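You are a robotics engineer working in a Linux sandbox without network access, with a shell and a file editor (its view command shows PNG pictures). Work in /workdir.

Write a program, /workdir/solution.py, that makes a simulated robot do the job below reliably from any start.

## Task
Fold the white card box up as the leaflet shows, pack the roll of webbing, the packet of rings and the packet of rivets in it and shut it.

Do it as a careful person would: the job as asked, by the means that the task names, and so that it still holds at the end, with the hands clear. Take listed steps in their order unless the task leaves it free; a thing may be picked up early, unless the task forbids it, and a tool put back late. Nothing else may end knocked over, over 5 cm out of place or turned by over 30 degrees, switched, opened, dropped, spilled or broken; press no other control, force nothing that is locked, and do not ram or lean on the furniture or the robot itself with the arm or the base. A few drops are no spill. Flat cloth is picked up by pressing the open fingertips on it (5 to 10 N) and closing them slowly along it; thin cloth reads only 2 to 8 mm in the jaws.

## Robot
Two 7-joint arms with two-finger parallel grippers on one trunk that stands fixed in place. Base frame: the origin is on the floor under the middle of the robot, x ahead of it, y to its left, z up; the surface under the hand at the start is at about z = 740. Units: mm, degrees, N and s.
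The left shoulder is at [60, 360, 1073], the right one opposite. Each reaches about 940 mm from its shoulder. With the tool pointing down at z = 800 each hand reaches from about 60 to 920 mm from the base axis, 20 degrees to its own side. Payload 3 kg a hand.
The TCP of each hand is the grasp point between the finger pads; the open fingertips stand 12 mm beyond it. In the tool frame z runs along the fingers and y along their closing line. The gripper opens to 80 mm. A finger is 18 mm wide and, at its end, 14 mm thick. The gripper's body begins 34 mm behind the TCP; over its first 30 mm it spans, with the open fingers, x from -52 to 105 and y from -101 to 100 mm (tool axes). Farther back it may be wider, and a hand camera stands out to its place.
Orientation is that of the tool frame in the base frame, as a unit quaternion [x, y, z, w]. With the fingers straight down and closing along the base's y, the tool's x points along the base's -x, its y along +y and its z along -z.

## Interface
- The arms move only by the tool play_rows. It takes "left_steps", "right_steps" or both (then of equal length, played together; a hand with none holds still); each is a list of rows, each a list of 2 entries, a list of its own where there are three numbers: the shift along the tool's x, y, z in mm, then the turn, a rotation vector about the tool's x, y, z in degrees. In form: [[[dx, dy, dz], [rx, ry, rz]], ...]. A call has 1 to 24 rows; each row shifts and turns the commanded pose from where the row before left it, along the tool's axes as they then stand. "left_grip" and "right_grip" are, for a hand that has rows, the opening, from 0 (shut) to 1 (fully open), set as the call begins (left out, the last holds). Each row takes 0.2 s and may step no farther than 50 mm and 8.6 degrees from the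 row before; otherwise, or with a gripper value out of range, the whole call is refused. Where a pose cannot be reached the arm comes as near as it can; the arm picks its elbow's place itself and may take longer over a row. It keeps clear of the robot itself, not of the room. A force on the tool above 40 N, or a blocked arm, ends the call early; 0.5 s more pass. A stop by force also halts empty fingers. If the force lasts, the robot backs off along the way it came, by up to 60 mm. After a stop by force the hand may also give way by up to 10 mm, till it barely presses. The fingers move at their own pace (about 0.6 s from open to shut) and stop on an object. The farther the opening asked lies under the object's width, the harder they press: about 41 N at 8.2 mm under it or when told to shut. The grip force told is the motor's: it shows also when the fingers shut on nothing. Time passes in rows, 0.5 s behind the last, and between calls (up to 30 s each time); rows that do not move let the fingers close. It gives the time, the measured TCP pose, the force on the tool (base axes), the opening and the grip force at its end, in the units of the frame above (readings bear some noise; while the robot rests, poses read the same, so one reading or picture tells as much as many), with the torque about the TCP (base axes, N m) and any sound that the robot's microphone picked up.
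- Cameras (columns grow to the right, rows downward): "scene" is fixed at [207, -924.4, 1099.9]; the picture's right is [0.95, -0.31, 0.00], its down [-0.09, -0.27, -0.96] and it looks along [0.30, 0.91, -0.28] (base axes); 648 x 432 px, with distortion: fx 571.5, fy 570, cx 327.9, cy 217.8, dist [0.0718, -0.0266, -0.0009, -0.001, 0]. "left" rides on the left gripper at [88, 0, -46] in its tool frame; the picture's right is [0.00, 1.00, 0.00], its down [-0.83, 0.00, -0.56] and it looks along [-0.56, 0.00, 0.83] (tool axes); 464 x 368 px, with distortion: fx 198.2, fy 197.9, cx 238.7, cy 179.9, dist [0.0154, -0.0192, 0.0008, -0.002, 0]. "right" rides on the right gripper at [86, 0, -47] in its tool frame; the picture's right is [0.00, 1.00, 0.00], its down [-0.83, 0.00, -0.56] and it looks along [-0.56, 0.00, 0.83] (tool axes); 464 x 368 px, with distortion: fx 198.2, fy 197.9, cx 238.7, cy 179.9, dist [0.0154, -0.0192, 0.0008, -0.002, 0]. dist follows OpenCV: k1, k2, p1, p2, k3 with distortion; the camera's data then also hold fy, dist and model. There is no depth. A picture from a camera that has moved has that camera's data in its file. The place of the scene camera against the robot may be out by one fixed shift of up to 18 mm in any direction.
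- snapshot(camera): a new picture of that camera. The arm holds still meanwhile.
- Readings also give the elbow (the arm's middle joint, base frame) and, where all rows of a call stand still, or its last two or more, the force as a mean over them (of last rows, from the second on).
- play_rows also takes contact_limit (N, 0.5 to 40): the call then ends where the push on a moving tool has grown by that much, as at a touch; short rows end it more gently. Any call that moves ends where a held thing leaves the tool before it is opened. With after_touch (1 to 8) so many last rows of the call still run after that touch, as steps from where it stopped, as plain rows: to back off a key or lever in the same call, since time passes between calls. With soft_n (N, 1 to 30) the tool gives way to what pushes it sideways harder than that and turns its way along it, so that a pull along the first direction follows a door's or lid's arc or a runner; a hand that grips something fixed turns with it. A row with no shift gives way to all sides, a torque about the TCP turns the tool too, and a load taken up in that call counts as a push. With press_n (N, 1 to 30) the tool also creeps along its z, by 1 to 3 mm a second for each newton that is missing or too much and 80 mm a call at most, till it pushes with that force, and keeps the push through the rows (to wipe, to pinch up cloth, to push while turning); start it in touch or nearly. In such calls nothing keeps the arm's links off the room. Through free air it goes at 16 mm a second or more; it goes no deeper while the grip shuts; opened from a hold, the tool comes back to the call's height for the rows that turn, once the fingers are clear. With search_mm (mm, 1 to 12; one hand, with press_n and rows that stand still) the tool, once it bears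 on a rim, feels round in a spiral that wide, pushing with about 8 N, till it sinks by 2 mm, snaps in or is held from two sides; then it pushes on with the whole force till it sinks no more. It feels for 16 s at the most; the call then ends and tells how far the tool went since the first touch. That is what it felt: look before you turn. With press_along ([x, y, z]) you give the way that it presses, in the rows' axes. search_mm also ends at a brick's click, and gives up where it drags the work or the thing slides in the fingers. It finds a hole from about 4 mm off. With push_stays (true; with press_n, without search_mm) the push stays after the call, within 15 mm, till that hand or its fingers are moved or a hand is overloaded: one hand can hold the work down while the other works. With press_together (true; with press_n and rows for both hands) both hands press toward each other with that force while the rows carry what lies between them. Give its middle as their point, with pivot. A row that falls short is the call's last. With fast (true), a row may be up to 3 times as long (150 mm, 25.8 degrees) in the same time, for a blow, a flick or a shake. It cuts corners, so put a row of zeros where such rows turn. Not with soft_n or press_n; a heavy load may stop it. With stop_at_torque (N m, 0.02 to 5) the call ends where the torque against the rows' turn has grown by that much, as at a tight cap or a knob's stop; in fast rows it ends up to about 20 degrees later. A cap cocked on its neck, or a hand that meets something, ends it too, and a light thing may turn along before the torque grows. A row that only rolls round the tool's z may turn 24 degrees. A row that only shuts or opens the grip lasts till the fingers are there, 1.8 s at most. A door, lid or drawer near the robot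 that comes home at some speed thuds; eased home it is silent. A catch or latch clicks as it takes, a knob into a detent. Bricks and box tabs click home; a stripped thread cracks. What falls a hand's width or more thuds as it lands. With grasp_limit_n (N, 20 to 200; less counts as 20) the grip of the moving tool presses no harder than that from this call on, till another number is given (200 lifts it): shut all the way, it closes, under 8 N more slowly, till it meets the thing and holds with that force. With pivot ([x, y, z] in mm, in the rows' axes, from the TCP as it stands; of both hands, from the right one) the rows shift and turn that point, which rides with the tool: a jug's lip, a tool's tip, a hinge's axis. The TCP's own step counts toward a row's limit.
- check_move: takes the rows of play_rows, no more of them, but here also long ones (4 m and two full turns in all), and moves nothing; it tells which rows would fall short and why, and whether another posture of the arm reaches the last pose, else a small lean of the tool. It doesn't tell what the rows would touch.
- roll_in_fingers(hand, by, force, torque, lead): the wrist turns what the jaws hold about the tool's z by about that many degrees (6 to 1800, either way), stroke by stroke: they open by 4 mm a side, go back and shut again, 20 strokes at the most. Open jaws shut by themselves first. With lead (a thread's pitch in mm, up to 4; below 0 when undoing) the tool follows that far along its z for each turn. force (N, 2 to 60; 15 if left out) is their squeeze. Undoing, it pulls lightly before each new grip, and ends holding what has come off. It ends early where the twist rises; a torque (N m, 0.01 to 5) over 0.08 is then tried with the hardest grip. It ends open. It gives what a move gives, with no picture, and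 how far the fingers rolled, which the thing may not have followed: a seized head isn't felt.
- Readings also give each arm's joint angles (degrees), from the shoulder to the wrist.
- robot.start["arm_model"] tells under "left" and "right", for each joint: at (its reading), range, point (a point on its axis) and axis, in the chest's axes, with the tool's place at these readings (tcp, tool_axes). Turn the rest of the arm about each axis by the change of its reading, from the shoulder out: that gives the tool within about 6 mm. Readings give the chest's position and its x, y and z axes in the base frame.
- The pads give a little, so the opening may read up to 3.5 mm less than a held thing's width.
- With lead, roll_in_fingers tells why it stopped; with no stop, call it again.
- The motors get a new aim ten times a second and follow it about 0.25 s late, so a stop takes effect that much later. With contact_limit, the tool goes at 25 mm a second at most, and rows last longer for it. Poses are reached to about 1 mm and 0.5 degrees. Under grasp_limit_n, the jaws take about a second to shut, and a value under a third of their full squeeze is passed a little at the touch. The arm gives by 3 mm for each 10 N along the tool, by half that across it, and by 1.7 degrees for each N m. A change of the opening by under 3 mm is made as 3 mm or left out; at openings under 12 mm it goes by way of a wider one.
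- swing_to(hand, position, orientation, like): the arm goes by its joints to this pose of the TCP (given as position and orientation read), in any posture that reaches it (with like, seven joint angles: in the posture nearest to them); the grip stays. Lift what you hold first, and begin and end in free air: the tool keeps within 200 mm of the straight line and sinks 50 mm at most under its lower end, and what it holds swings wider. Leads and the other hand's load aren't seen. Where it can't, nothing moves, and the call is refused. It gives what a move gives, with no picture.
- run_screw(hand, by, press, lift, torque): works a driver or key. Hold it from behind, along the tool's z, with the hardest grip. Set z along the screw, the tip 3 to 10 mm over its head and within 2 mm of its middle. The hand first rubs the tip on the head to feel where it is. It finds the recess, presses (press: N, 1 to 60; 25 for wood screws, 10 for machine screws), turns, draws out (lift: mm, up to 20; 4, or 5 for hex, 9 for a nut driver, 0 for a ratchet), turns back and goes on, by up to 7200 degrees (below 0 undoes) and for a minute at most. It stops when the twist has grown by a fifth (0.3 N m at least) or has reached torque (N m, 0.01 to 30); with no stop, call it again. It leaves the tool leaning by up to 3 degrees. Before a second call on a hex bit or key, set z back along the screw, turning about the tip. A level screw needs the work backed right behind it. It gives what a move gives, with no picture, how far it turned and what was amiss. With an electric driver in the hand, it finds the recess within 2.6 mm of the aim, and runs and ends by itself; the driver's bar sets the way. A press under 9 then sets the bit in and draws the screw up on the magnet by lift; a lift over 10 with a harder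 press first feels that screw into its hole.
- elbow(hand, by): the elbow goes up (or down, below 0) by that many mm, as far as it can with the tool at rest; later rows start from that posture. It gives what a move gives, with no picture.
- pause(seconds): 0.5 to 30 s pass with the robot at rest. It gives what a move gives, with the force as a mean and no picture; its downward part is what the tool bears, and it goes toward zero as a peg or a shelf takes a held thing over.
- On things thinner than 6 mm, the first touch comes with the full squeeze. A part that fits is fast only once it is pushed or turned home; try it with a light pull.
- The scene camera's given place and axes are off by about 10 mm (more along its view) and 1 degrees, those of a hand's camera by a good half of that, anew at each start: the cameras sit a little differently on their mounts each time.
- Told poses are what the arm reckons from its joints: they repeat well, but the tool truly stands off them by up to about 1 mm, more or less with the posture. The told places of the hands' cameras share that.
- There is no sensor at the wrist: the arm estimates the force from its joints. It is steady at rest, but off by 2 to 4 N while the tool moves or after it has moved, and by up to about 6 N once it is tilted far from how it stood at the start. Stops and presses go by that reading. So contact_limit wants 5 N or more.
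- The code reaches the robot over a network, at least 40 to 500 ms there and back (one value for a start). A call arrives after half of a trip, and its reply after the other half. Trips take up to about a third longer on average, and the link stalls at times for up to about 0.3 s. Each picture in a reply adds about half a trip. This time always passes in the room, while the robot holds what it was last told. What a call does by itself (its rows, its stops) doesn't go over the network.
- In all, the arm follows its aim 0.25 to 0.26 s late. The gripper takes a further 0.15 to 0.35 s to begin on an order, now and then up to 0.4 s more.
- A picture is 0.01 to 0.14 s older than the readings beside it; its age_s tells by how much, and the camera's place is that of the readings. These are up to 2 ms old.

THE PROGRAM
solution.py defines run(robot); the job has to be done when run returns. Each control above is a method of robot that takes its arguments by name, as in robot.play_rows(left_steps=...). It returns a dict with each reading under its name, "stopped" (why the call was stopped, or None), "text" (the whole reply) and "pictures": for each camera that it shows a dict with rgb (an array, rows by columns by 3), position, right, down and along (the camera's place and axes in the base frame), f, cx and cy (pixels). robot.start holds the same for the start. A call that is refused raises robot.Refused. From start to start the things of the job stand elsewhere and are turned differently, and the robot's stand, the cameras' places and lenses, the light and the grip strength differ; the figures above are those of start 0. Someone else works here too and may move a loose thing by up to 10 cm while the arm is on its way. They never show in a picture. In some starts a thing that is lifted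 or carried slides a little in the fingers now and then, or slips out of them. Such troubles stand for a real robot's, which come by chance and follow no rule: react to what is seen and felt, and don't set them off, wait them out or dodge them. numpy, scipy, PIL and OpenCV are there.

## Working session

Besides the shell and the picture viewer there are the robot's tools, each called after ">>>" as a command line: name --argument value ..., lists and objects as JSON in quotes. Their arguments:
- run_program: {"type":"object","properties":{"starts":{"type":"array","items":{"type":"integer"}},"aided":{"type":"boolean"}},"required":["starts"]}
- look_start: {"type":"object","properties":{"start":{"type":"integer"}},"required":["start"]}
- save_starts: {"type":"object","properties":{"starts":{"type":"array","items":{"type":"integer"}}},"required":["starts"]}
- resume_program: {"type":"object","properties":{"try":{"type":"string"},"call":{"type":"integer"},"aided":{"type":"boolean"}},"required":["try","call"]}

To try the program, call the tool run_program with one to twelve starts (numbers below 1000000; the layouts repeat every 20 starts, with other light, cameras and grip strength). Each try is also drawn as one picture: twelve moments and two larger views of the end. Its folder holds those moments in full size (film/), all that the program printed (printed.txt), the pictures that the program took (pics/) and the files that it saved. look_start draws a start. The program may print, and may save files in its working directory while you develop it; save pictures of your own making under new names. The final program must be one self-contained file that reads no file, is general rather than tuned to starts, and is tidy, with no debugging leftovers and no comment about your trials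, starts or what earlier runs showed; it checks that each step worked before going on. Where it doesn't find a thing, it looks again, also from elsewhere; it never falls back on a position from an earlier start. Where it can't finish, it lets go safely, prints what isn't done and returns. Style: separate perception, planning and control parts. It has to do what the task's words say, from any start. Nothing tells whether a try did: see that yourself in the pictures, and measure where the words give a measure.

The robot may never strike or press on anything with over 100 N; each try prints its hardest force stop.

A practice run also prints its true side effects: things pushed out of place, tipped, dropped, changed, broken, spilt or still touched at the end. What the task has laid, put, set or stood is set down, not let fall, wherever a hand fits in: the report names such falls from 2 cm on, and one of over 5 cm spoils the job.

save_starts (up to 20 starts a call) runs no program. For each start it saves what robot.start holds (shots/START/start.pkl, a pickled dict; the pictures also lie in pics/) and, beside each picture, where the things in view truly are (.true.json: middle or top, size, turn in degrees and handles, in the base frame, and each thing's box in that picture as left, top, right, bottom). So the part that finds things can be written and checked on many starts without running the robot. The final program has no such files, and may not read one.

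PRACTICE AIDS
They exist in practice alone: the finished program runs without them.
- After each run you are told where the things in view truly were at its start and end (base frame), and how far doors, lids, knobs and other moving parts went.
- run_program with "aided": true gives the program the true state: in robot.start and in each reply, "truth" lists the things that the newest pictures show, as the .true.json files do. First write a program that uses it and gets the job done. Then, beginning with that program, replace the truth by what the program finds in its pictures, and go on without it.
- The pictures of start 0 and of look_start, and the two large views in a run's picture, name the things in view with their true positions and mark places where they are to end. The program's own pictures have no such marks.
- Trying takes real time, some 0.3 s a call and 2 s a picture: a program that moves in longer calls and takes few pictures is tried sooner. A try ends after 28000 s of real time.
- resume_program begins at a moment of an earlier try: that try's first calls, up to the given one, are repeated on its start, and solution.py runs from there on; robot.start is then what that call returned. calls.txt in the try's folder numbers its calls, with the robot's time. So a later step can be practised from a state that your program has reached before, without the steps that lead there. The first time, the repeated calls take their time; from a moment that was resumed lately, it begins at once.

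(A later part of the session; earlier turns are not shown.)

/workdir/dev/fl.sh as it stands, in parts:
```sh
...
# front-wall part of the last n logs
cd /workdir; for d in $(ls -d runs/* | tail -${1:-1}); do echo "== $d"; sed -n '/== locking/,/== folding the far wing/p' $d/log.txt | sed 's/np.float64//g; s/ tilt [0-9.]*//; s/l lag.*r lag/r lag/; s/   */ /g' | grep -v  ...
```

>>> run_program --starts '[8,9,11,12,14,15,17,18]' --aided true

```text
start 8: the program ran to its end; ended at 1294 s after 611 calls; force stops 0; side effects: none; picture: runs/101_start8/film.png
truly, at the start (base frame, mm): white card box middle [527.0, 5.0, 741.0], turned -19.0 degrees; roll of webbing middle [697.0, -321.0, 750.0], turned -58.0 degrees; white card box inside top [528.0, 7.0, 743.0], turned -19.0 degrees; packet of rings middle [611.0, -428.0, 750.0], turned -79.0 degrees; packet of rivets middle [595.0, 432.0, 750.0], turned 56.0 degrees; white card box inner wall middle [472.0, -155.0, 741.0], turned to -0.0 degrees (shut 90.0, open 0.0); white card box wall top middle [481.0, -128.0, 741.0], turned to -0.0 degrees (shut 90.0, open 0.0); white card box front wall middle [490.0, -101.0, 741.0], turned to -0.0 degrees (shut 90.0, open 0.0); white card box right front ear middle [601.0, -139.0, 741.0], turned to -0.0 degrees (shut 90.0, open 0.0); white card box left front ear middle [380.0, -63.0, 741.0], turned to -0.0 degrees (shut 90.0, open 0.0); white card box back wall middle [564.0, 111.0, 741.0], turned to -0.0 degrees (shut 90.0, open 0.0); white card box left back ear middle [454.0, 149.0, 741.0], turned to 0.0 degrees (shut 90.0, open 0.0); white card box lid middle [599.0, 212.0, 741.0], turned to 0.0 degrees (shut 90.0, open 0.0); white card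 box left lid wing middle [500.0, 251.0, 741.0], turned to 0.0 degrees (shut 90.0, open 0.0); white card box right side middle [638.0, -33.0, 741.0], turned to 0.0 degrees (shut 90.0, open 0.0); white card box left side middle [417.0, 44.0, 741.0], turned to 0.0 degrees (shut 90.0, open 0.0)
truly, at the end (base frame, mm): white card box middle [530.0, -107.0, 741.0], turned -12.0 degrees; packet of rings middle [541.0, -54.0, 753.0], turned 168.0 degrees; packet of rivets middle [565.0, -136.0, 753.0], turned -12.0 degrees; white card box wall top middle [513.0, -188.0, 793.0], turned to 77.5 degrees (shut 90.0, open 0.0); white card box front wall middle [513.0, -192.0, 767.0], turned to 89.6 degrees (shut 90.0, open 0.0); white card box inner wall middle [514.0, -185.0, 769.0], turned to 101.5 degrees (shut 90.0, open 0.0); white card box lid flap middle [515.0, -180.0, 773.0], turned to 87.6 degrees (shut 90.0, open 0.0); white card box lid middle [532.0, -100.0, 793.0], turned to 92.0 degrees (shut 90.0, open 0.0); white card box right lid wing middle [615.0, -121.0, 773.0], turned to 94.4 degrees (shut 90.0, open 0.0); white card box left lid wing middle [448.0, -86.0, 773.0], turned to 94.5 degrees (shut 90.0, open 0.0); white card box right side middle [620.0, -125.0, 767.0], turned to 89.5 degrees (shut 90.0, open 0.0); white card box left side middle [441.0, -88.0, 767.0], turned to 89.7 degrees (shut 90.0, open 0.0); white card box back wall middle [548.0, -21.0, 767.0], turned to 87.5 degrees (shut 90.0, open 0.0); white card box right back ear middle [609.0, -38.0, 767.0], turned to 89.4 degrees (shut 90.0, open 0.0); white card box left back ear middle [486.0, -12.0, 767.0], turned to 89.4 degrees (shut 90.0, open 0.0); suitcase wheel middle [600.0, -695.0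, 746.0], turned -90.0 degrees
truly, parts that move: white card box inner wall turns from 90 (shut) to 0 (open) degrees: -0 at the start, -0 to 131.6 on the way, 101.5 at the end; white card box wall top turns from 90 (shut) to 0 (open) degrees: -0 at the start, -0.4 to 80 on the way, 77.5 at the end; white card box front wall turns from 90 (shut) to 0 (open) degrees: -0 at the start, -0.5 to 90.5 on the way, 89.6 at the end; white card box right front ear turns from 90 (shut) to 0 (open) degrees: -0 at the start, -47.5 to 164.2 on the way, 89.6 at the end; white card box left front ear turns from 90 (shut) to 0 (open) degrees: -0 at the start, -54.9 to 163.2 on the way, 89.6 at the end; white card box back wall turns from 90 (shut) to 0 (open) degrees: -0 at the start, -0.6 to 90.5 on the way, 87.5 at the end; white card box left back ear turns from 90 (shut) to 0 (open) degrees: 0 at the start, -48.3 to 163.8 on the way, 89.4 at the end; white card box lid turns from 90 (shut) to 0 (open) degrees: 0 at the start, -0.7 to 92 on the way, 92 at the end
packing the packet of rings: the fingers missed the packet of rings
DONE

start 9: the program ran to its end; ended at 1366 s after 640 calls; force stops 2, the hardest at 40 N; side effects: none; picture: runs/101_start9/film.png
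truly, at the start (base frame, mm): white card box middle [450.0, -105.0, 741.0], turned 10.0 degrees; roll of webbing middle [370.0, -407.0, 750.0], turned -75.0 degrees; white card box inside top [450.0, -103.0, 743.0], turned 10.0 degrees; packet of rings middle [594.0, -337.0, 750.0], turned 15.0 degrees; packet of rivets middle [372.0, 300.0, 750.0], turned -141.0 degrees; leaflet middle [755.0, -32.0, 873.0], turned -102.0 degrees; white card box right back ear middle [547.0, 25.0, 741.0], turned to 0.0 degrees (shut 90.0, open 0.0); white card box right side middle [565.0, -85.0, 741.0], turned to 0.0 degrees (shut 90.0, open 0.0); white card box right lid wing middle [518.0, 133.0, 741.0], turned to 0.0 degrees (shut 90.0, open 0.0); white card box inner wall middle [478.0, -272.0, 741.0], turned to -0.0 degrees (shut 90.0, open 0.0); white card box wall top middle [474.0, -244.0, 741.0], turned to -0.0 degrees (shut 90.0, open 0.0); white card box back wall middle [431.0, 6.0, 741.0], turned to -0.0 degrees (shut 90.0, open 0.0); white card box front wall middle [469.0, -215.0, 741.0], turned to -0.0 degrees (shut 90.0, open 0.0); white card box left front ear middle [353.0, -235.0, 741.0], turned to -0.0 degrees (shut 90.0, open 0.0); white card box lid middle [413.0, 112.0, 741.0], turned to 0.0 degrees (shut 90.0, open 0.0); white card box right front ear middle [584.0, -196.0, 741.0], turned to -0.0 degrees (shut 90.0, open 0.0)
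truly, at the end (base frame, mm): white card box middle [443.0, -110.0, 741.0], turned -11.0 degrees; white card box inside top [444.0, -108.0, 743.0], turned -11.0 degrees; packet of rings middle [451.0, -58.0, 753.0], turned -11.0 degrees; packet of rivets middle [475.0, -137.0, 753.0], turned 169.0 degrees; white card box wall top middle [427.0, -192.0, 793.0], turned to 78.0 degrees (shut 90.0, open 0.0); white card box front wall middle [426.0, -195.0, 767.0], turned to 89.6 degrees (shut 90.0, open 0.0); white card box inner wall middle [428.0, -188.0, 769.0], turned to 101.1 degrees (shut 90.0, open 0.0); white card box lid flap middle [429.0, -183.0, 770.0], turned to 86.8 degrees (shut 90.0, open 0.0); white card box right side middle [533.0, -128.0, 767.0], turned to 89.5 degrees (shut 90.0, open 0.0); white card box right lid wing middle [529.0, -123.0, 772.0], turned to 92.6 degrees (shut 90.0, open 0.0); white card box lid middle [445.0, -103.0, 792.0], turned to 93.0 degrees (shut 90.0, open 0.0); white card box left lid wing middle [360.0, -89.0, 772.0], turned to 92.6 degrees (shut 90.0, open 0.0); white card box left side middle [353.0, -92.0, 767.0], turned to 89.5 degrees (shut 90.0, open 0.0); white card box right back ear middle [522.0, -40.0, 767.0], turned to 89.4 degrees (shut 90.0, open 0.0); white card box back wall middle [461.0, -24.0, 767.0], turned to 87.6 degrees (shut 90.0, open 0.0); white card box left back ear middle [398.0, -15.0, 767.0], turned to 89.4 degrees (shut 90.0, open 0.0)
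truly, parts that move: white card box right back ear turns from 90 (shut) to 0 (open) degrees: 0 at the start, -53.8 to 163.1 on the way, 89.4 at the end; white card box right side turns from 90 (shut) to 0 (open) degrees: 0 at the start, 0 to 153.3 on the way, 89.5 at the end; white card box right lid wing turns from 90 (shut) to 0 (open) degrees: 0 at the start, 0 to 169.4 on the way, 92.6 at the end; white card box inner wall turns from 90 (shut) to 0 (open) degrees: -0 at the start, -0 to 134.6 on the way, 101.1 at the end; white card box wall top turns from 90 (shut) to 0 (open) degrees: -0 at the start, -0.5 to 80.3 on the way, 78 at the end; white card box back wall turns from 90 (shut) to 0 (open) degrees: -0 at the start, -0.2 to 90.5 on the way, 87.6 at the end; white card box front wall turns from 90 (shut) to 0 (open) degrees: -0 at the start, -0.1 to 90.5 on the way, 89.6 at the end; white card box left front ear turns from 90 (shut) to 0 (open) degrees: -0 at the start, -46.2 to 163.5 on the way, 89.6 at the end
[255] STOP ['__enter__', 'pinching', 'grip'] stopped in row 1 (left hand): the force on the tool passed its limit at 40 N (the readings are from after the stop); the commanded pose is n
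locking the front wall: stopped in row 1 (left hand): the force on the tool passed its limit at 40 N (the readings are from after the stop); the commanded pose is now the measured one
[284] STOP ['__enter__', 'pinching', 'grip'] stopped in row 1 (left hand): the force on the tool passed its limit at 40 N (the readings are from after the stop); the commanded pose is n
locking the front wall: stopped in row 1 (left hand): the force on the tool passed its limit at 40 N (the readings are from after the stop); the commanded pose is now the measured one
DONE

start 11: the program ran to its end; ended at 1106 s after 551 calls; force stops 0; side effects: none; picture: runs/101_start11/film.png
truly, at the start (base frame, mm): white card box middle [478.0, -83.0, 741.0], turned 19.0 degrees; roll of webbing middle [444.0, -419.0, 750.0], turned 7.0 degrees; white card box inside top [477.0, -81.0, 743.0], turned 19.0 degrees; packet of rings middle [584.0, -396.0, 750.0], turned -68.0 degrees; packet of rivets middle [591.0, 401.0, 750.0], turned 33.0 degrees; leaflet middle [767.0, 61.0, 873.0], turned -92.0 degrees; white card box inner wall middle [533.0, -243.0, 741.0], turned to -0.0 degrees (shut 90.0, open 0.0); white card box right back ear middle [552.0, 61.0, 741.0], turned to 0.0 degrees (shut 90.0, open 0.0); white card box wall top middle [524.0, -216.0, 741.0], turned to -0.0 degrees (shut 90.0, open 0.0); white card box right lid wing middle [506.0, 162.0, 741.0], turned to 0.0 degrees (shut 90.0, open 0.0); white card box front wall middle [514.0, -189.0, 741.0], turned to -0.0 degrees (shut 90.0, open 0.0); white card box left front ear middle [404.0, -227.0, 741.0], turned to -0.0 degrees (shut 90.0, open 0.0); white card box right side middle [588.0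, -45.0, 741.0], turned to 0.0 degrees (shut 90.0, open 0.0); white card box right front ear middle [625.0, -151.0, 741.0], turned to -0.0 degrees (shut 90.0, open 0.0); white card box back wall middle [441.0, 23.0, 741.0], turned to -0.0 degrees (shut 90.0, open 0.0); white card box lid middle [406.0, 124.0, 741.0], turned to 0.0 degrees (shut 90.0, open 0.0)
truly, at the end (base frame, mm): white card box middle [457.0, -109.0, 741.0], turned -7.0 degrees; white card box inside top [457.0, -107.0, 743.0], turned -7.0 degrees; packet of rings middle [462.0, -57.0, 753.0], turned 173.0 degrees; packet of rivets middle [492.0, -136.0, 753.0], turned -6.0 degrees; white card box wall top middle [447.0, -192.0, 793.0], turned to 78.3 degrees (shut 90.0, open 0.0); white card box front wall middle [447.0, -195.0, 767.0], turned to 89.6 degrees (shut 90.0, open 0.0); white card box inner wall middle [448.0, -188.0, 769.0], turned to 100.8 degrees (shut 90.0, open 0.0); white card box lid flap middle [448.0, -184.0, 769.0], turned to 86.6 degrees (shut 90.0, open 0.0); white card box lid middle [458.0, -102.0, 791.0], turned to 93.2 degrees (shut 90.0, open 0.0); white card box right lid wing middle [542.0, -115.0, 772.0], turned to 93.7 degrees (shut 90.0, open 0.0); white card box right side middle [548.0, -120.0, 767.0], turned to 89.5 degrees (shut 90.0, open 0.0); white card box left lid wing middle [371.0, -95.0, 772.0], turned to 91.7 degrees (shut 90.0, open 0.0); white card box left side middle [366.0, -99.0, 767.0], turned to 89.6 degrees (shut 90.0, open 0.0); suitcase wheel middle [500.0, -645.0, 746.0], turned -90.0 degrees; suitcase wheel middle [595.0, -645.0, 746.0], turned -90.0 degrees; axle pin middle [410.0, -670.0, 766.0], turned -90.0 degrees
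truly, parts that move: white card box inner wall turns from 90 (shut) to 0 (open) degrees: -0 at the start, -0 to 129.7 on the way, 100.8 at the end; white card box right back ear turns from 90 (shut) to 0 (open) degrees: 0 at the start, -52.9 to 162.5 on the way, 89.4 at the end; white card box wall top turns from 90 (shut) to 0 (open) degrees: -0 at the start, -0.4 to 80.2 on the way, 78.3 at the end; white card box right lid wing turns from 90 (shut) to 0 (open) degrees: 0 at the start, 0 to 168.9 on the way, 93.7 at the end; white card box front wall turns from 90 (shut) to 0 (open) degrees: -0 at the start, -0.1 to 90.5 on the way, 89.6 at the end; white card box left front ear turns from 90 (shut) to 0 (open) degrees: -0 at the start, -45.9 to 163.8 on the way, 89.6 at the end; white card box right side turns from 90 (shut) to 0 (open) degrees: 0 at the start, 0 to 153.1 on the way, 89.5 at the end; white card box right front ear turns from 90 (shut) to 0 (open) degrees: -0 at the start, -46.7 to 163.9 on the way, 89.6 at the end
DONE

start 12: the program ran to its end; ended at 1182 s after 565 calls; force stops 3, the hardest at 40 N; side effects: none; picture: runs/101_start12/film.png
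truly, at the start (base frame, mm): white card box middle [486.0, -74.0, 741.0], turned 26.0 degrees; roll of webbing middle [670.0, -333.0, 750.0], turned 132.0 degrees; white card box inside top [485.0, -72.0, 743.0], turned 26.0 degrees; packet of rings middle [516.0, -487.0, 750.0], turned 0.0 degrees; packet of rivets middle [563.0, 258.0, 750.0], turned 65.0 degrees; white card box right back ear middle [541.0, 78.0, 741.0], turned to 0.0 degrees (shut 90.0, open 0.0); white card box right side middle [591.0, -22.0, 741.0], turned to -0.0 degrees (shut 90.0, open 0.0); white card box back wall middle [436.0, 27.0, 741.0], turned to -0.0 degrees (shut 90.0, open 0.0); white card box left front ear middle [431.0, -226.0, 741.0], turned to -0.0 degrees (shut 90.0, open 0.0); white card box right lid wing middle [483.0, 173.0, 741.0], turned to 0.0 degrees (shut 90.0, open 0.0); white card box right front ear middle [641.0, -122.0, 741.0], turned to -0.0 degrees (shut 90.0, open 0.0); white card box inner wall middle [561.0, -226.0, 741.0], turned to -0.0 degrees (shut 90.0, open 0.0); white card box lid middle [388.0, 123.0, 741.0], turned to -0.0 degrees (shut 90.0, open 0.0); white card box wall top middle [549.0, -200.0, 741.0], turned to -0.0 degrees (shut 90.0, open 0.0); white card box front wall middle [536.0, -174.0, 741.0], turned to -0.0 degrees (shut 90.0, open 0.0); white card box left back ear middle [332.0, -26.0, 741.0], turned to 0.0 degrees (shut 90.0, open 0.0)
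truly, at the end (base frame, mm): white card box middle [495.0, -108.0, 741.0], turned -13.0 degrees; packet of rings middle [506.0, -57.0, 753.0], turned -13.0 degrees; packet of rivets middle [525.0, -139.0, 753.0], turned 167.0 degrees; white card box wall top middle [476.0, -189.0, 793.0], turned to 77.9 degrees (shut 90.0, open 0.0); white card box front wall middle [476.0, -192.0, 767.0], turned to 89.6 degrees (shut 90.0, open 0.0); white card box inner wall middle [477.0, -185.0, 769.0], turned to 101.2 degrees (shut 90.0, open 0.0); white card box lid flap middle [478.0, -181.0, 768.0], turned to 86.3 degrees (shut 90.0, open 0.0); white card box lid middle [496.0, -101.0, 791.0], turned to 93.5 degrees (shut 90.0, open 0.0); white card box right side middle [584.0, -128.0, 767.0], turned to 89.6 degrees (shut 90.0, open 0.0); white card box right lid wing middle [579.0, -123.0, 771.0], turned to 93.8 degrees (shut 90.0, open 0.0); white card box left lid wing middle [413.0, -85.0, 771.0], turned to 95.1 degrees (shut 90.0, open 0.0); white card box left side middle [405.0, -87.0, 767.0], turned to 89.6 degrees (shut 90.0, open 0.0); white card box right back ear middle [575.0, -40.0, 767.0], turned to 89.4 degrees (shut 90.0, open 0.0); white card box back wall middle [514.0, -22.0, 767.0], turned to 87.6 degrees (shut 90.0, open 0.0); white card box left back ear middle [452.0, -12.0, 767.0], turned to 89.4 degrees (shut 90.0, open 0.0); suitcase wheel middle [550.0, -745.0, 746.0], turned -90.0 degrees
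truly, parts that move: white card box right back ear turns from 90 (shut) to 0 (open) degrees: 0 at the start, -52.9 to 163.2 on the way, 89.4 at the end; white card box right side turns from 90 (shut) to 0 (open) degrees: -0 at the start, -0 to 153.1 on the way, 89.6 at the end; white card box back wall turns from 90 (shut) to 0 (open) degrees: -0 at the start, -0.2 to 90.5 on the way, 87.6 at the end; white card box left front ear turns from 90 (shut) to 0 (open) degrees: -0 at the start, -46.7 to 166 on the way, 89.6 at the end; white card box right lid wing turns from 90 (shut) to 0 (open) degrees: 0 at the start, 0 to 168.7 on the way, 93.8 at the end; white card box right front ear turns from 90 (shut) to 0 (open) degrees: -0 at the start, -46.9 to 163.8 on the way, 89.6 at the end; white card box inner wall turns from 90 (shut) to 0 (open) degrees: -0 at the start, -0 to 134.3 on the way, 101.2 at the end; white card box lid turns from 90 (shut) to 0 (open) degrees: -0 at the start, -0.6 to 93.5 on the way, 93.5 at the end
[198] STOP ['__enter__', 'pinching', 'grip'] stopped in row 1 (left hand): the force on the tool passed its limit at 40 N (the readings are from after the stop); the commanded pose is n
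locking the front wall: stopped in row 1 (left hand): the force on the tool passed its limit at 40 N (the readings are from after the stop); the commanded pose is now the measured one
[245] STOP ['roll_front', 'latch', 'work'] stopped in row 2 (left hand): the force on the tool passed its limit at 40 N (the readings are from after the stop); the commanded pose is n
[249] STOP ['roll_front', 'latch', 'work'] stopped in row 2 (left hand): the force on the tool passed its limit at 40 N (the readings are from after the stop); the commanded pose is n
[456] STOP ['succeeds', 'put_in', 'transfer'] stopped in row 21 (right hand): the held thing left the tool; the commanded pose is now the measured one
packing the packet of rings: stopped in row 21 (right hand): the held thing left the tool; the commanded pose is now the measured one
DONE

start 14: the program ran to its end; ended at 1244 s after 583 calls; force stops 0; side effects: none; picture: runs/101_start14/film.png
truly, at the start (base frame, mm): white card box middle [443.0, -92.0, 741.0], turned -13.0 degrees; roll of webbing middle [371.0, -347.0, 750.0], turned -65.0 degrees; white card box inside top [444.0, -90.0, 743.0], turned -13.0 degrees; packet of rings middle [647.0, -287.0, 750.0], turned 109.0 degrees; packet of rivets middle [655.0, 347.0, 750.0], turned -61.0 degrees; white card box right front ear middle [532.0, -228.0, 741.0], turned to -0.0 degrees (shut 90.0, open 0.0); white card box lid middle [492.0, 122.0, 741.0], turned to 0.0 degrees (shut 90.0, open 0.0); white card box right lid wing middle [597.0, 101.0, 741.0], turned to 0.0 degrees (shut 90.0, open 0.0); white card box lid flap middle [515.0, 222.0, 741.0], turned to 0.0 degrees (shut 90.0, open 0.0); white card box inner wall middle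 [406.0, -257.0, 741.0], turned to -0.0 degrees (shut 90.0, open 0.0); white card box wall top middle [412.0, -230.0, 741.0], turned to -0.0 degrees (shut 90.0, open 0.0); white card box right side middle [557.0, -118.0, 741.0], turned to 0.0 degrees (shut 90.0, open 0.0); white card box front wall middle [418.0, -202.0, 741.0], turned to -0.0 degrees (shut 90.0, open 0.0); white card box back wall middle [468.0, 17.0, 741.0], turned to -0.0 degrees (shut 90.0, open 0.0); white card box left lid wing middle [388.0, 149.0, 741.0], turned to 0.0 degrees (shut 90.0, open 0.0); white card box right back ear middle [582.0, -9.0, 741.0], turned to 0.0 degrees (shut 90.0, open 0.0)
truly, at the end (base frame, mm): white card box middle [461.0, -107.0, 741.0], turned -7.0 degrees; white card box inside top [461.0, -105.0, 743.0], turned -7.0 degrees; packet of rings middle [467.0, -55.0, 753.0], turned -7.0 degrees; packet of rivets middle [494.0, -133.0, 753.0], turned -7.0 degrees; white card box wall top middle [450.0, -190.0, 793.0], turned to 78.2 degrees (shut 90.0, open 0.0); white card box front wall middle [450.0, -193.0, 767.0], turned to 89.6 degrees (shut 90.0, open 0.0); white card box inner wall middle [451.0, -186.0, 769.0], turned to 100.9 degrees (shut 90.0, open 0.0); white card box lid flap middle [451.0, -182.0, 771.0], turned to 87.2 degrees (shut 90.0, open 0.0); white card box lid middle [462.0, -100.0, 792.0], turned to 92.5 degrees (shut 90.0, open 0.0); white card box right lid wing middle [546.0, -114.0, 773.0], turned to 93.7 degrees (shut 90.0, open 0.0); white card box right side middle [552.0, -119.0, 767.0], turned to 89.6 degrees (shut 90.0, open 0.0); white card box left lid wing middle [376.0, -93.0, 773.0], turned to 93.2 degrees (shut 90.0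, open 0.0); white card box left side middle [370.0, -96.0, 767.0], turned to 89.5 degrees (shut 90.0, open 0.0); suitcase wheel middle [500.0, -645.0, 746.0], turned -90.0 degrees; suitcase wheel middle [595.0, -645.0, 746.0], turned -90.0 degrees; axle pin middle [410.0, -670.0, 766.0], turned -90.0 degrees
truly, parts that move: white card box right front ear turns from 90 (shut) to 0 (open) degrees: -0 at the start, -46.7 to 163.6 on the way, 89.6 at the end; white card box lid turns from 90 (shut) to 0 (open) degrees: 0 at the start, -0.7 to 92.5 on the way, 92.5 at the end; white card box right lid wing turns from 90 (shut) to 0 (open) degrees: 0 at the start, 0 to 166.9 on the way, 93.7 at the end; white card box lid flap turns from 90 (shut) to 0 (open) degrees: 0 at the start, 0 to 145.7 on the way, 87.2 at the end; white card box inner wall turns from 90 (shut) to 0 (open) degrees: -0 at the start, -0 to 131.1 on the way, 100.9 at the end; white card box wall top turns from 90 (shut) to 0 (open) degrees: -0 at the start, -0.4 to 80.3 on the way, 78.2 at the end; white card box right side turns from 90 (shut) to 0 (open) degrees: 0 at the start, 0 to 153.1 on the way, 89.6 at the end; white card box front wall turns from 90 (shut) to 0 (open) degrees: -0 at the start, -0.1 to 90.5 on the way, 89.6 at the end
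[245] STOP ['latch', 'pinch_walls', 'work'] stopped in row 5 (right hand): the held thing left the tool; the commanded pose is now the measured one
[466] STOP ['succeeds', 'put_in', 'transfer'] stopped in row 7 (right hand): the held thing left the tool; the commanded pose is now the measured one
packing the packet of rings: stopped in row 7 (right hand): the held thing left the tool; the commanded pose is now the measured one
DONE

start 15: the program ran to its end; ended at 1149 s after 582 calls; force stops 1, the hardest at 40 N; side effects: none; picture: runs/101_start15/film.png
truly, at the start (base frame, mm): white card box middle [533.0, -4.0, 741.0], turned 160.0 degrees; roll of webbing middle [356.0, -403.0, 750.0], turned -54.0 degrees; white card box inside top [533.0, -6.0, 743.0], turned 160.0 degrees; packet of rings middle [664.0, -359.0, 750.0], turned 77.0 degrees; packet of rivets middle [402.0, 214.0, 750.0], turned 110.0 degrees; white card box lid flap middle [422.0, -306.0, 741.0], turned to 0.0 degrees (shut 90.0, open 0.0); white card box left lid wing middle [557.0, -250.0, 741.0], turned to 0.0 degrees (shut 90.0, open 0.0); white card box right side middle [423.0, 36.0, 741.0], turned to 0.0 degrees (shut 90.0, open 0.0); white card box lid middle [458.0, -210.0, 741.0], turned to 0.0 degrees (shut 90.0, open 0.0); white card box right front ear middle [462.0, 142.0, 741.0], turned to -0.0 degrees (shut 90.0, open 0.0); white card box right back ear middle [385.0, -69.0, 741.0], turned to 0.0 degrees (shut 90.0, open 0.0); white card box front wall middle [572.0, 101.0, 741.0], turned to -0.0 degrees (shut 90.0, open 0.0); white card box back wall middle [495.0, -110.0, 741.0], turned to -0.0 degrees (shut 90.0, open 0.0); white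 card box left back ear middle [605.0, -149.0, 741.0], turned to 0.0 degrees (shut 90.0, open 0.0); white card box wall top middle [582.0, 128.0, 741.0], turned to -0.0 degrees (shut 90.0, open 0.0); white card box right lid wing middle [356.0, -176.0, 741.0], turned to 0.0 degrees (shut 90.0, open 0.0)
truly, at the end (base frame, mm): white card box inside top [476.0, 105.0, 743.0], turned -168.0 degrees; white card box wall top middle [459.0, 188.0, 793.0], turned to 78.1 degrees (shut 90.0, open 0.0); white card box front wall middle [458.0, 191.0, 767.0], turned to 89.6 degrees (shut 90.0, open 0.0); white card box inner wall middle [459.0, 184.0, 769.0], turned to 100.9 degrees (shut 90.0, open 0.0); white card box lid flap middle [460.0, 180.0, 770.0], turned to 86.9 degrees (shut 90.0, open 0.0); white card box lid middle [477.0, 100.0, 792.0], turned to 92.9 degrees (shut 90.0, open 0.0); white card box left lid wing middle [560.0, 120.0, 772.0], turned to 94.2 degrees (shut 90.0, open 0.0); white card box left side middle [565.0, 125.0, 767.0], turned to 90.1 degrees (shut 90.0, open 0.0); white card box right lid wing middle [393.0, 85.0, 772.0], turned to 94.3 degrees (shut 90.0, open 0.0); white card box right side middle [386.0, 88.0, 767.0], turned to 90.1 degrees (shut 90.0, open 0.0); white card box back wall middle [494.0, 21.0, 767.0], turned to 87.6 degrees (shut 90.0, open 0.0); suitcase wheel middle [550.0, -695.0, 746.0], turned -90.0 degrees; axle pin middle [460.0, -720.0, 766.0], turned -90.0 degrees; suitcase wheel middle [645.0, -695.0, 746.0], turned -90.0 degrees
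truly, parts that move: white card box lid flap turns from 90 (shut) to 0 (open) degrees: 0 at the start, 0 to 146.5 on the way, 86.9 at the end; white card box left lid wing turns from 90 (shut) to 0 (open) degrees: 0 at the start, 0 to 169.8 on the way, 94.2 at the end; white card box right side turns from 90 (shut) to 0 (open) degrees: 0 at the start, 0 to 153.2 on the way, 90.1 at the end; white card box lid turns from 90 (shut) to 0 (open) degrees: 0 at the start, -0.8 to 92.9 on the way, 92.9 at the end; white card box right front ear turns from 90 (shut) to 0 (open) degrees: -0 at the start, -46.4 to 162.8 on the way, 89.6 at the end; white card box right back ear turns from 90 (shut) to 0 (open) degrees: 0 at the start, -53.5 to 163.5 on the way, 89.5 at the end; white card box front wall turns from 90 (shut) to 0 (open) degrees: -0 at the start, -0.1 to 90.6 on the way, 89.6 at the end; white card box back wall turns from 90 (shut) to 0 (open) degrees: -0 at the start, -0.2 to 90.5 on the way, 87.6 at the end
[198] STOP ['__enter__', 'pinching', 'grip'] stopped in row 1 (right hand): the force on the tool passed its limit at 40 N (the readings are from after the stop); the commanded pose is 
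locking the front wall: stopped in row 1 (right hand): the force on the tool passed its limit at 40 N (the readings are from after the stop); the commanded pose is now the measured one
[247] STOP ['roll_front', 'latch', 'work'] stopped in row 3 (left hand): the held thing left the tool; the commanded pose is now the measured one
packing the roll of webbing: the fingers came down on something beside the roll of webbing
DONE

start 17: the program ran to its end; ended at 1267 s after 556 calls; force stops 0; side effects: none; picture: runs/101_start17/film.png
truly, at the start (base frame, mm): white card box middle [567.0, 88.0, 741.0], turned 20.0 degrees; roll of webbing middle [618.0, -357.0, 750.0], turned -73.0 degrees; white card box inside top [566.0, 89.0, 743.0], turned 20.0 degrees; packet of rings middle [523.0, -222.0, 750.0], turned -58.0 degrees; packet of rivets middle [713.0, 370.0, 750.0], turned 100.0 degrees; white card box inner wall middle [625.0, -71.0, 741.0], turned to -0.0 degrees (shut 90.0, open 0.0); white card box left front ear middle [496.0, -58.0, 741.0], turned to -0.0 degrees (shut 90.0, open 0.0); white card box wall top middle [615.0, -45.0, 741.0], turned to -0.0 degrees (shut 90.0, open 0.0); white card box front wall middle [605.0, -18.0, 741.0], turned to -0.0 degrees (shut 90.0, open 0.0); white card box right back ear middle [638.0, 233.0, 741.0], turned to 0.0 degrees (shut 90.0, open 0.0); white card box back wall middle [528.0, 193.0, 741.0], turned to -0.0 degrees (shut 90.0, open 0.0); white card box right side middle [676.0, 128.0, 741.0], turned to 0.0 degrees (shut 90.0, open 0.0); white card box right lid wing middle [590.0, 333.0, 741.0], turned to 0.0 degrees (shut 90.0, open 0.0); leaflet middle [866.0, 133.0, 873.0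], turned -88.0 degrees; white card box lid middle [491.0, 293.0, 741.0], turned to 0.0 degrees (shut 90.0, open 0.0); white card box left side middle [457.0, 47.0, 741.0], turned to 0.0 degrees (shut 90.0, open 0.0)
truly, at the end (base frame, mm): white card box middle [497.0, -107.0, 741.0], turned -12.0 degrees; packet of rings middle [508.0, -53.0, 753.0], turned -12.0 degrees; packet of rivets middle [529.0, -134.0, 753.0], turned 168.0 degrees; white card box wall top middle [479.0, -188.0, 793.0], turned to 78.1 degrees (shut 90.0, open 0.0); white card box front wall middle [478.0, -192.0, 767.0], turned to 89.6 degrees (shut 90.0, open 0.0); white card box inner wall middle [480.0, -185.0, 769.0], turned to 100.9 degrees (shut 90.0, open 0.0); white card box lid flap middle [481.0, -180.0, 772.0], turned to 87.5 degrees (shut 90.0, open 0.0); suitcase wheel middle [550.0, -545.0, 746.0], turned -90.0 degrees; axle pin middle [460.0, -570.0, 766.0], turned -90.0 degrees; white card box lid middle [498.0, -100.0, 793.0], turned to 92.2 degrees (shut 90.0, open 0.0); white card box right lid wing middle [581.0, -121.0, 773.0], turned to 95.2 degrees (shut 90.0, open 0.0); white card box right side middle [586.0, -126.0, 767.0], turned to 89.5 degrees (shut 90.0, open 0.0); suitcase wheel middle [645.0, -545.0, 746.0], turned -90.0 degrees; white card box left lid wing middle [413.0, -85.0, 773.0], turned to 92.7 degrees (shut 90.0, open 0.0); white card box left side middle [407.0, -87.0, 767.0], turned to 89.5 degrees (shut 90.0, open 0.0); white card box right back ear middle [576.0, -39.0, 767.0], turned to 89.4 degrees (shut 90.0, open 0.0)
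truly, parts that move: white card box inner wall turns from 90 (shut) to 0 (open) degrees: -0 at the start, -0 to 128.4 on the way, 100.9 at the end; white card box left front ear turns from 90 (shut) to 0 (open) degrees: -0 at the start, -46.7 to 166.2 on the way, 89.6 at the end; white card box wall top turns from 90 (shut) to 0 (open) degrees: -0 at the start, -0.4 to 80.4 on the way, 78.1 at the end; white card box front wall turns from 90 (shut) to 0 (open) degrees: -0 at the start, -0.1 to 90.5 on the way, 89.6 at the end; white card box right back ear turns from 90 (shut) to 0 (open) degrees: 0 at the start, -52.7 to 161.7 on the way, 89.4 at the end; white card box back wall turns from 90 (shut) to 0 (open) degrees: -0 at the start, -0.3 to 90.5 on the way, 87.5 at the end; white card box right side turns from 90 (shut) to 0 (open) degrees: 0 at the start, 0 to 153 on the way, 89.5 at the end; white card box right lid wing turns from 90 (shut) to 0 (open) degrees: 0 at the start, 0 to 168.4 on the way, 95.2 at the end
packing the packet of rings: the box seems to have moved
DONE

start 18: the program ran to its end; ended at 1199 s after 529 calls; force stops 1, the hardest at 40 N; side effects: none; picture: runs/101_start18/film.png
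truly, at the start (base frame, mm): white card box middle [443.0, -159.0, 741.0], turned 2.0 degrees; roll of webbing middle [356.0, -500.0, 750.0], turned -35.0 degrees; white card box inside top [443.0, -157.0, 743.0], turned 2.0 degrees; packet of rings middle [678.0, -362.0, 750.0], turned -160.0 degrees; packet of rivets middle [409.0, 236.0, 750.0], turned -166.0 degrees; white card box inner wall middle [450.0, -328.0, 741.0], turned to -0.0 degrees (shut 90.0, open 0.0); white card box wall top middle [449.0, -300.0, 741.0], turned to -0.0 degrees (shut 90.0, open 0.0); white card box right front ear middle [564.0, -266.0, 741.0], turned to -0.0 degrees (shut 90.0, open 0.0); white card box front wall middle [447.0, -271.0, 741.0], turned to -0.0 degrees (shut 90.0, open 0.0); white card box right lid wing middle [541.0, 68.0, 741.0], turned to 0.0 degrees (shut 90.0, open 0.0); white card box right back ear middle [555.0, -42.0, 741.0], turned to 0.0 degrees (shut 90.0, open 0.0); white card box lid middle [434.0, 61.0, 741.0], turned to 0.0 degrees (shut 90.0, open 0.0); leaflet middle [782.0, 10.0, 873.0], turned -89.0 degrees; white card box back wall middle [438.0, -46.0, 741.0], turned to -0.0 degrees (shut 90.0, open 0.0); white card box left front ear middle [330.0, -276.0, 741.0], turned to -0.0 degrees (shut 90.0, open 0.0); white card box lid flap middle [430.0, 163.0, 741.0], turned to 0.0 degrees (shut 90.0, open 0.0)
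truly, at the end (base frame, mm): white card box middle [440.0, -107.0, 741.0], turned -12.0 degrees; white card box inside top [441.0, -105.0, 743.0], turned -12.0 degrees; packet of rings middle [450.0, -54.0, 753.0], turned 168.0 degrees; packet of rivets middle [473.0, -136.0, 753.0], turned 168.0 degrees; white card box wall top middle [423.0, -189.0, 793.0], turned to 78.5 degrees (shut 90.0, open 0.0); white card box front wall middle [422.0, -192.0, 767.0], turned to 89.6 degrees (shut 90.0, open 0.0); white card box lid flap middle [425.0, -181.0, 774.0], turned to 87.9 degrees (shut 90.0, open 0.0); white card box inner wall middle [424.0, -185.0, 769.0], turned to 100.5 degrees (shut 90.0, open 0.0); white card box right lid wing middle [526.0, -121.0, 774.0], turned to 91.6 degrees (shut 90.0, open 0.0); white card box right side middle [530.0, -126.0, 767.0], turned to 89.5 degrees (shut 90.0, open 0.0); white card box lid middle [442.0, -100.0, 794.0], turned to 91.7 degrees (shut 90.0, open 0.0); white card box left lid wing middle [357.0, -86.0, 774.0], turned to 93.6 degrees (shut 90.0, open 0.0); white card box left side middle [351.0, -88.0, 767.0], turned to 89.7 degrees (shut 90.0, open 0.0); white card box right back ear middle [519.0, -38.0, 767.0], turned to 89.4 degrees (shut 90.0, open 0.0); white card box back wall middle [458.0, -21.0, 767.0], turned to 87.5 degrees (shut 90.0, open 0.0); white card box left back ear middle [396.0, -12.0, 767.0], turned to 89.4 degrees (shut 90.0, open 0.0)
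truly, parts that move: white card box inner wall turns from 90 (shut) to 0 (open) degrees: -0 at the start, -0 to 130.8 on the way, 100.5 at the end; white card box wall top turns from 90 (shut) to 0 (open) degrees: -0 at the start, -0.6 to 80.6 on the way, 78.5 at the end; white card box right front ear turns from 90 (shut) to 0 (open) degrees: -0 at the start, -46.6 to 164.9 on the way, 89.6 at the end; white card box front wall turns from 90 (shut) to 0 (open) degrees: -0 at the start, -0.1 to 90.5 on the way, 89.6 at the end; white card box right lid wing turns from 90 (shut) to 0 (open) degrees: 0 at the start, 0 to 166.6 on the way, 91.6 at the end; white card box right back ear turns from 90 (shut) to 0 (open) degrees: 0 at the start, -52.6 to 162.5 on the way, 89.4 at the end; white card box lid turns from 90 (shut) to 0 (open) degrees: 0 at the start, -0.7 to 91.9 on the way, 91.7 at the end; white card box back wall turns from 90 (shut) to 0 (open) degrees: -0 at the start, -0.2 to 90.5 on the way, 87.5 at the end
[243] STOP ['latch', 'pinch_walls', 'work'] stopped in row 1 (left hand): the force on the tool passed its limit at 40 N (the readings are from after the stop); the commanded pose is n
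[245] STOP ['latch', 'pinch_walls', 'work'] stopped in row 3 (right hand): the held thing left the tool; the commanded pose is now the measured one
DONE
```

```bash
cd /workdir; f(){ echo "== $1"; sed -n "/$2/,/$3/p" runs/$1/log.txt | sed 's/np.float64//g; s/Frame(x=//; s/\([0-9]\.[0-9]\)[0-9]*/\1/g' | cut -c1-170; }; f 101_start8 'packing the packet of rings' 'packing the packet of rivets';  f 101_start15 'packing the roll' 'packing the packet of rings'; f 101_start17 'packing the packet of rings' 'packing the packet of rivets'; f 099_start1 '== drawing' '== folding the far side' | head -20; f 101_start12 'packing the packet of rings' 'packing the packet of rivets'; f 101_start14 'packing the packet of rings' 'packing the packet of rivets'
```

```text
== 101_start8
[483] == packing the packet of rings
[495] picked packet of rings 0.0 46 (609.3), y=(-428.5), yaw=(100.5), z=0.0) 0.5
[501] inspect t=1048 box 531.1 -103.9 -11.7 err 1.1 1.1 0.3 | est  | true 
[501]     goods rivets [-46.7 538. ] 65 h20 m0.9 ebbing [-41.8  -8.8] 7 h20 m0.4
[518] picked packet of rings 45.1 46 (591.0), y=(-482.6), yaw=(97.9), z=0.0) 0.4
[521] approach 0.6 [1.3 0.5 0. ] 0.0
[526] == packing the packet of rivets
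== 101_start15
[440] == packing the roll of webbing
[456] inspect t=895 box 477.3 -106.3 -11.5 err 2.3 -0.3 0.5 | est  | true 
[473] picked roll of webbing 52.7 52 (382.1), y=(454.8), yaw=(-0.0), z=0.0) 0.9
[476] approach 0.5 [-1.5  0.9  0. ] -0.1
[482] rides 0.0 2470
[484] == packing the packet of rings
== 101_start17
[427] == packing the packet of rings
[439] picked packet of rings 45.4 46 (732.2), y=(-257.6), yaw=(121.9), z=0.0) 0.5
[442] approach 0.5 [5. 2. 0.] 1.0
[457] inspect t=1020 box 495.2 -102.6 -12.0 err -0.8 1.4 0.0 | est  | true 
[457]     goods rivets [113.8 508.2] -67 h20 m0.8 ebbing [-43.5  -8.9] 10 h20 m0.4
[474] picked packet of rings 45.4 46 (733.6), y=(-258.0), yaw=(121.9), z=0.0) 0.5
[481] == packing the packet of rivets
== 099_start1
[20] == drawing the box within reach
[20] first place (464.8), y=(-112.7), yaw=(4.1), z=(0.0))
[28] picked roll of webbing 0.0 52 (529.4), y=(-432.7), yaw=(-0.2), z=0.0) 0.6
[47] picked roll of webbing 51.5 52 (450.6), y=(-434.5), yaw=(-2.0), z=0.0) 0.6
[54] rides 0.4 8367
[68] picked packet of rings 45.4 46 (299.4), y=(-442.4), yaw=(101.1), z=0.0) 0.4
[86] picked packet of rivets 39.4 40 (320.5), y=(282.1), yaw=(101.7), z=0.0) 1.2
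[102] approach 0.9 [0.4 1.6 0. ] -0.1
[106] == folding the near side
[111] approach 0.9 [1.8 0.4 0. ] -0.5
[123] bite near side dz 0.1 z 0.9 then 0.8 resisted 3.0
[124]    left 3.4
[139] inspect t=262 box 478.8 -112.5 5.4 err -1.2 0.5 0.4 | est ns=91 nfe=-24 nbe=-33 | true ns=92 nfe=-24
[139] == folding the far side
== 101_start12
[443] == packing the packet of rings
[455] picked packet of rings 45.1 46 (516.5), y=(-488.4), yaw=(-0.0), z=0.0) 0.4
[467] inspect t=959 box 493.9 -103.2 -12.5 err -0.1 -1.2 -0.5 | est  | true 
[467]     goods rivets [ -8.2 449. ] 77 h20 m0.9 ebbing [-37.6 -11.9] 9 h20 m0.4  rings [  48.  -155.5] 6 h20 m1.1
[473] picked packet of rings 45.1 46 (508.2), y=(-264.7), yaw=(-6.6), z=0.0) 0.5
[475] approach 0.4 [0.4 0.1 0. ] -0.2
[480] == packing the packet of rivets
== 101_start14
[453] == packing the packet of rings
[465] picked packet of rings 45.1 46 (691.4), y=(-320.2), yaw=(107.7), z=0.0) 0.5
[477] inspect t=1000 box 458.4 -104.9 -7.1 err -0.6 0.1 -0.1 | est  | true 
[477]     goods rivets [139.  470.8] -55 h20 m1.0 ebbing [-41.1  -8.6] 8 h20 m0.5
[494] picked packet of rings 45.1 46 (652.8), y=(-297.4), yaw=(97.7), z=0.0) 0.4
[497] approach 0.5 [0.4 0.7 0. ] 0.3
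[502] == packing the packet of rivets
```

```bash
cd /workdir; for d in runs/101*; do echo "$d $(grep -e reached -e rolled -e pinch -e latch $d/log.txt | sed -E 's/.*\] ([a-z]+).* r ([-0-9.]+) iw.* s ([0-9]+) ([0-9]+) .*clicks ([0-9]).*F\[ *[-0-9.]+ +[-0-9.]+ +([-0-9.]+) *\]$/\1:r\2,s\3\/\4,F\6/; s/rolled/R/; s/pinched/P/; s/pinch/p/; s/latch/L/' | tail -14 | tr '\n' ' ' | cut -c1-330)"; done; grep -h fit_shut runs/101*/log.txt runs/099*/log.txt | sed 's/np.float64//g; s/\(0\.[0-9][0-9]\)[0-9]*/\1/' | cut -d' ' -f3- | tr '\n' ';'
```

```text
runs/101_start11 reached:r4.6,s86/86,F-0.9 R:r15.8,s86/86,F8.1 P:r29.7,s87/87,F24.1 p:r57.9,s88/88,F14. p:r58.7,s88/88,F6.5 L:r61.2,s88/88,F26.1 L:r63.4,s88/88,F31.3 L:r65.7,s88/88,F31.7 L:r69.0,s88/88,F33.7 L:r72.7,s88/88,F33.5 L:r80.0,s89/89,F35.1 L:r80.2,s89/89,F35.1 
runs/101_start12 reached:r5.6,s87/86,F0.1 reached:r4.5,s87/86,F-1.3 R:r15.9,s87/86,F7.5 P:r35.9,s89/89,F14.8 p:r58.4,s90/90,F8.9 L:r68.6,s90/90,F25.8 L:r80.2,s90/90,F28.2 
runs/101_start14 reached:r4.4,s87/87,F0. R:r17.1,s87/87,F8. P:r28.9,s88/88,F25.9 p:r58.3,s88/88,F8. L:r61.7,s88/88,F27.9 L:r64.4,s88/88,F29.8 L:r69.1,s88/88,F32.3 L:r73.6,s88/88,F32.4 L:r80.2,s89/89,F34.5 
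runs/101_start15 reached:r4.8,s87/86,F-1.6 reached:r4.5,s87/86,F-1. R:r14.9,s87/87,F5.2 P:r29.1,s90/90,F18.6 p:r58.2,s90/90,F9.9 L:r61.3,s90/90,F27.7 L:r63.3,s90/90,F30.1 L:r67.3,s90/90,F32.6 L:r69.8,s90/90,F32.2 L:r77.1,s90/90,F34.7 L:r80.3,s90/90,F35.1 
runs/101_start17 reached:r4.8,s87/86,F2.8 R:r20.6,s87/86,F9.5 P:r32.8,s87/87,F21.8 p:r57.2,s88/88,F16.7 p:r59.1,s88/88,F9.2 L:r61.9,s88/88,F28. L:r63.9,s88/88,F30.6 L:r67.7,s88/88,F32.5 L:r69.9,s88/88,F30.3 L:r76.2,s89/89,F33.8 L:r80.3,s89/89,F37.4 
runs/101_start18 reached:r4.4,s87/87,F1.1 R:r16.0,s87/87,F8.4 P:r32.6,s88/87,F23.4 p:r58.0,s88/88,F10.8 L:r69.9,s88/88,F25.8 L:r80.5,s89/89,F29.2 
runs/101_start8 L:r61.4,s89/89,F30.4 L:r62.2,s89/89,F31.2 L:r63.9,s89/89,F33.5 L:r65.2,s89/89,F34.5 L:r68.2,s89/89,F36.9 L:r70.6,s89/89,F35.8 L:r72.5,s89/89,F35.6 p:r64.9,s89/89,F4.9 L:r66.8,s89/89,F27.6 L:r71.3,s89/89,F30.8 L:r73.4,s89/88,F31.3 L:r75.6,s89/89,F34.2 L:r79.0,s89/89,F35.4 L:r80.0,s89/89,F35.2 
runs/101_start9 reached:r4.2,s88/87,F1.7 reached:r3.4,s87/87,F2.5 reached:r2.8,s87/87,F1.2 R:r13.3,s87/87,F9.3 P:r34.5,s89/89,F20.3 p:r56.9,s90/90,F13.8 p:r58.6,s90/90,F11.5 L:r60.9,s90/90,F27.8 L:r61.5,s90/90,F30.7 L:r63.6,s90/90,F31.9 L:r66.3,s90/90,F31.8 L:r72.3,s90/90,F33.8 L:r79.3,s90/90,F32.2 L:r80.2,s90/90,F36.9 
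0.84 [(87.7), (92.0)];0.96 [(87.2), (92.0)];0.70 [(87.9), (92.0)];0.96 [(87.0), (92.0)];0.73 [(87.7), (92.0)];0.96 [(88.3), (92.0)];0.77 [(88.2), (92.0)];0.85 [(88.6), (92.0)];0.75 [(87.4), (92.0)];0.94 [(88.2), (92.0)];0.78 [(87.7), (92.0)];0.97 [(86.7), (92.0)];0.78 [(88.0), (92.0)];0.95 [(88.5), (92.0)];0.70 [(87.8), (92.9)];0.95 [(87.3), (92.9)];0.78 [(87.8), (92.3)];0.98 [(86.5), (92.0)];0.75 [(87.3), (92.0)];1.0 [(86.1), (92.0)];0.78 [(88.0), (92.2)];0.98 [(87.2), (92.0)];0.75 [(87.4), (92.0)];0.93 [(87.3), (92.0)];0.77 [(87.7), (92.2)];0.98 [(87.1), (92.0)];0.69 [(88.0), (92.0)];0.95 [(87.6), (92.0)];
```

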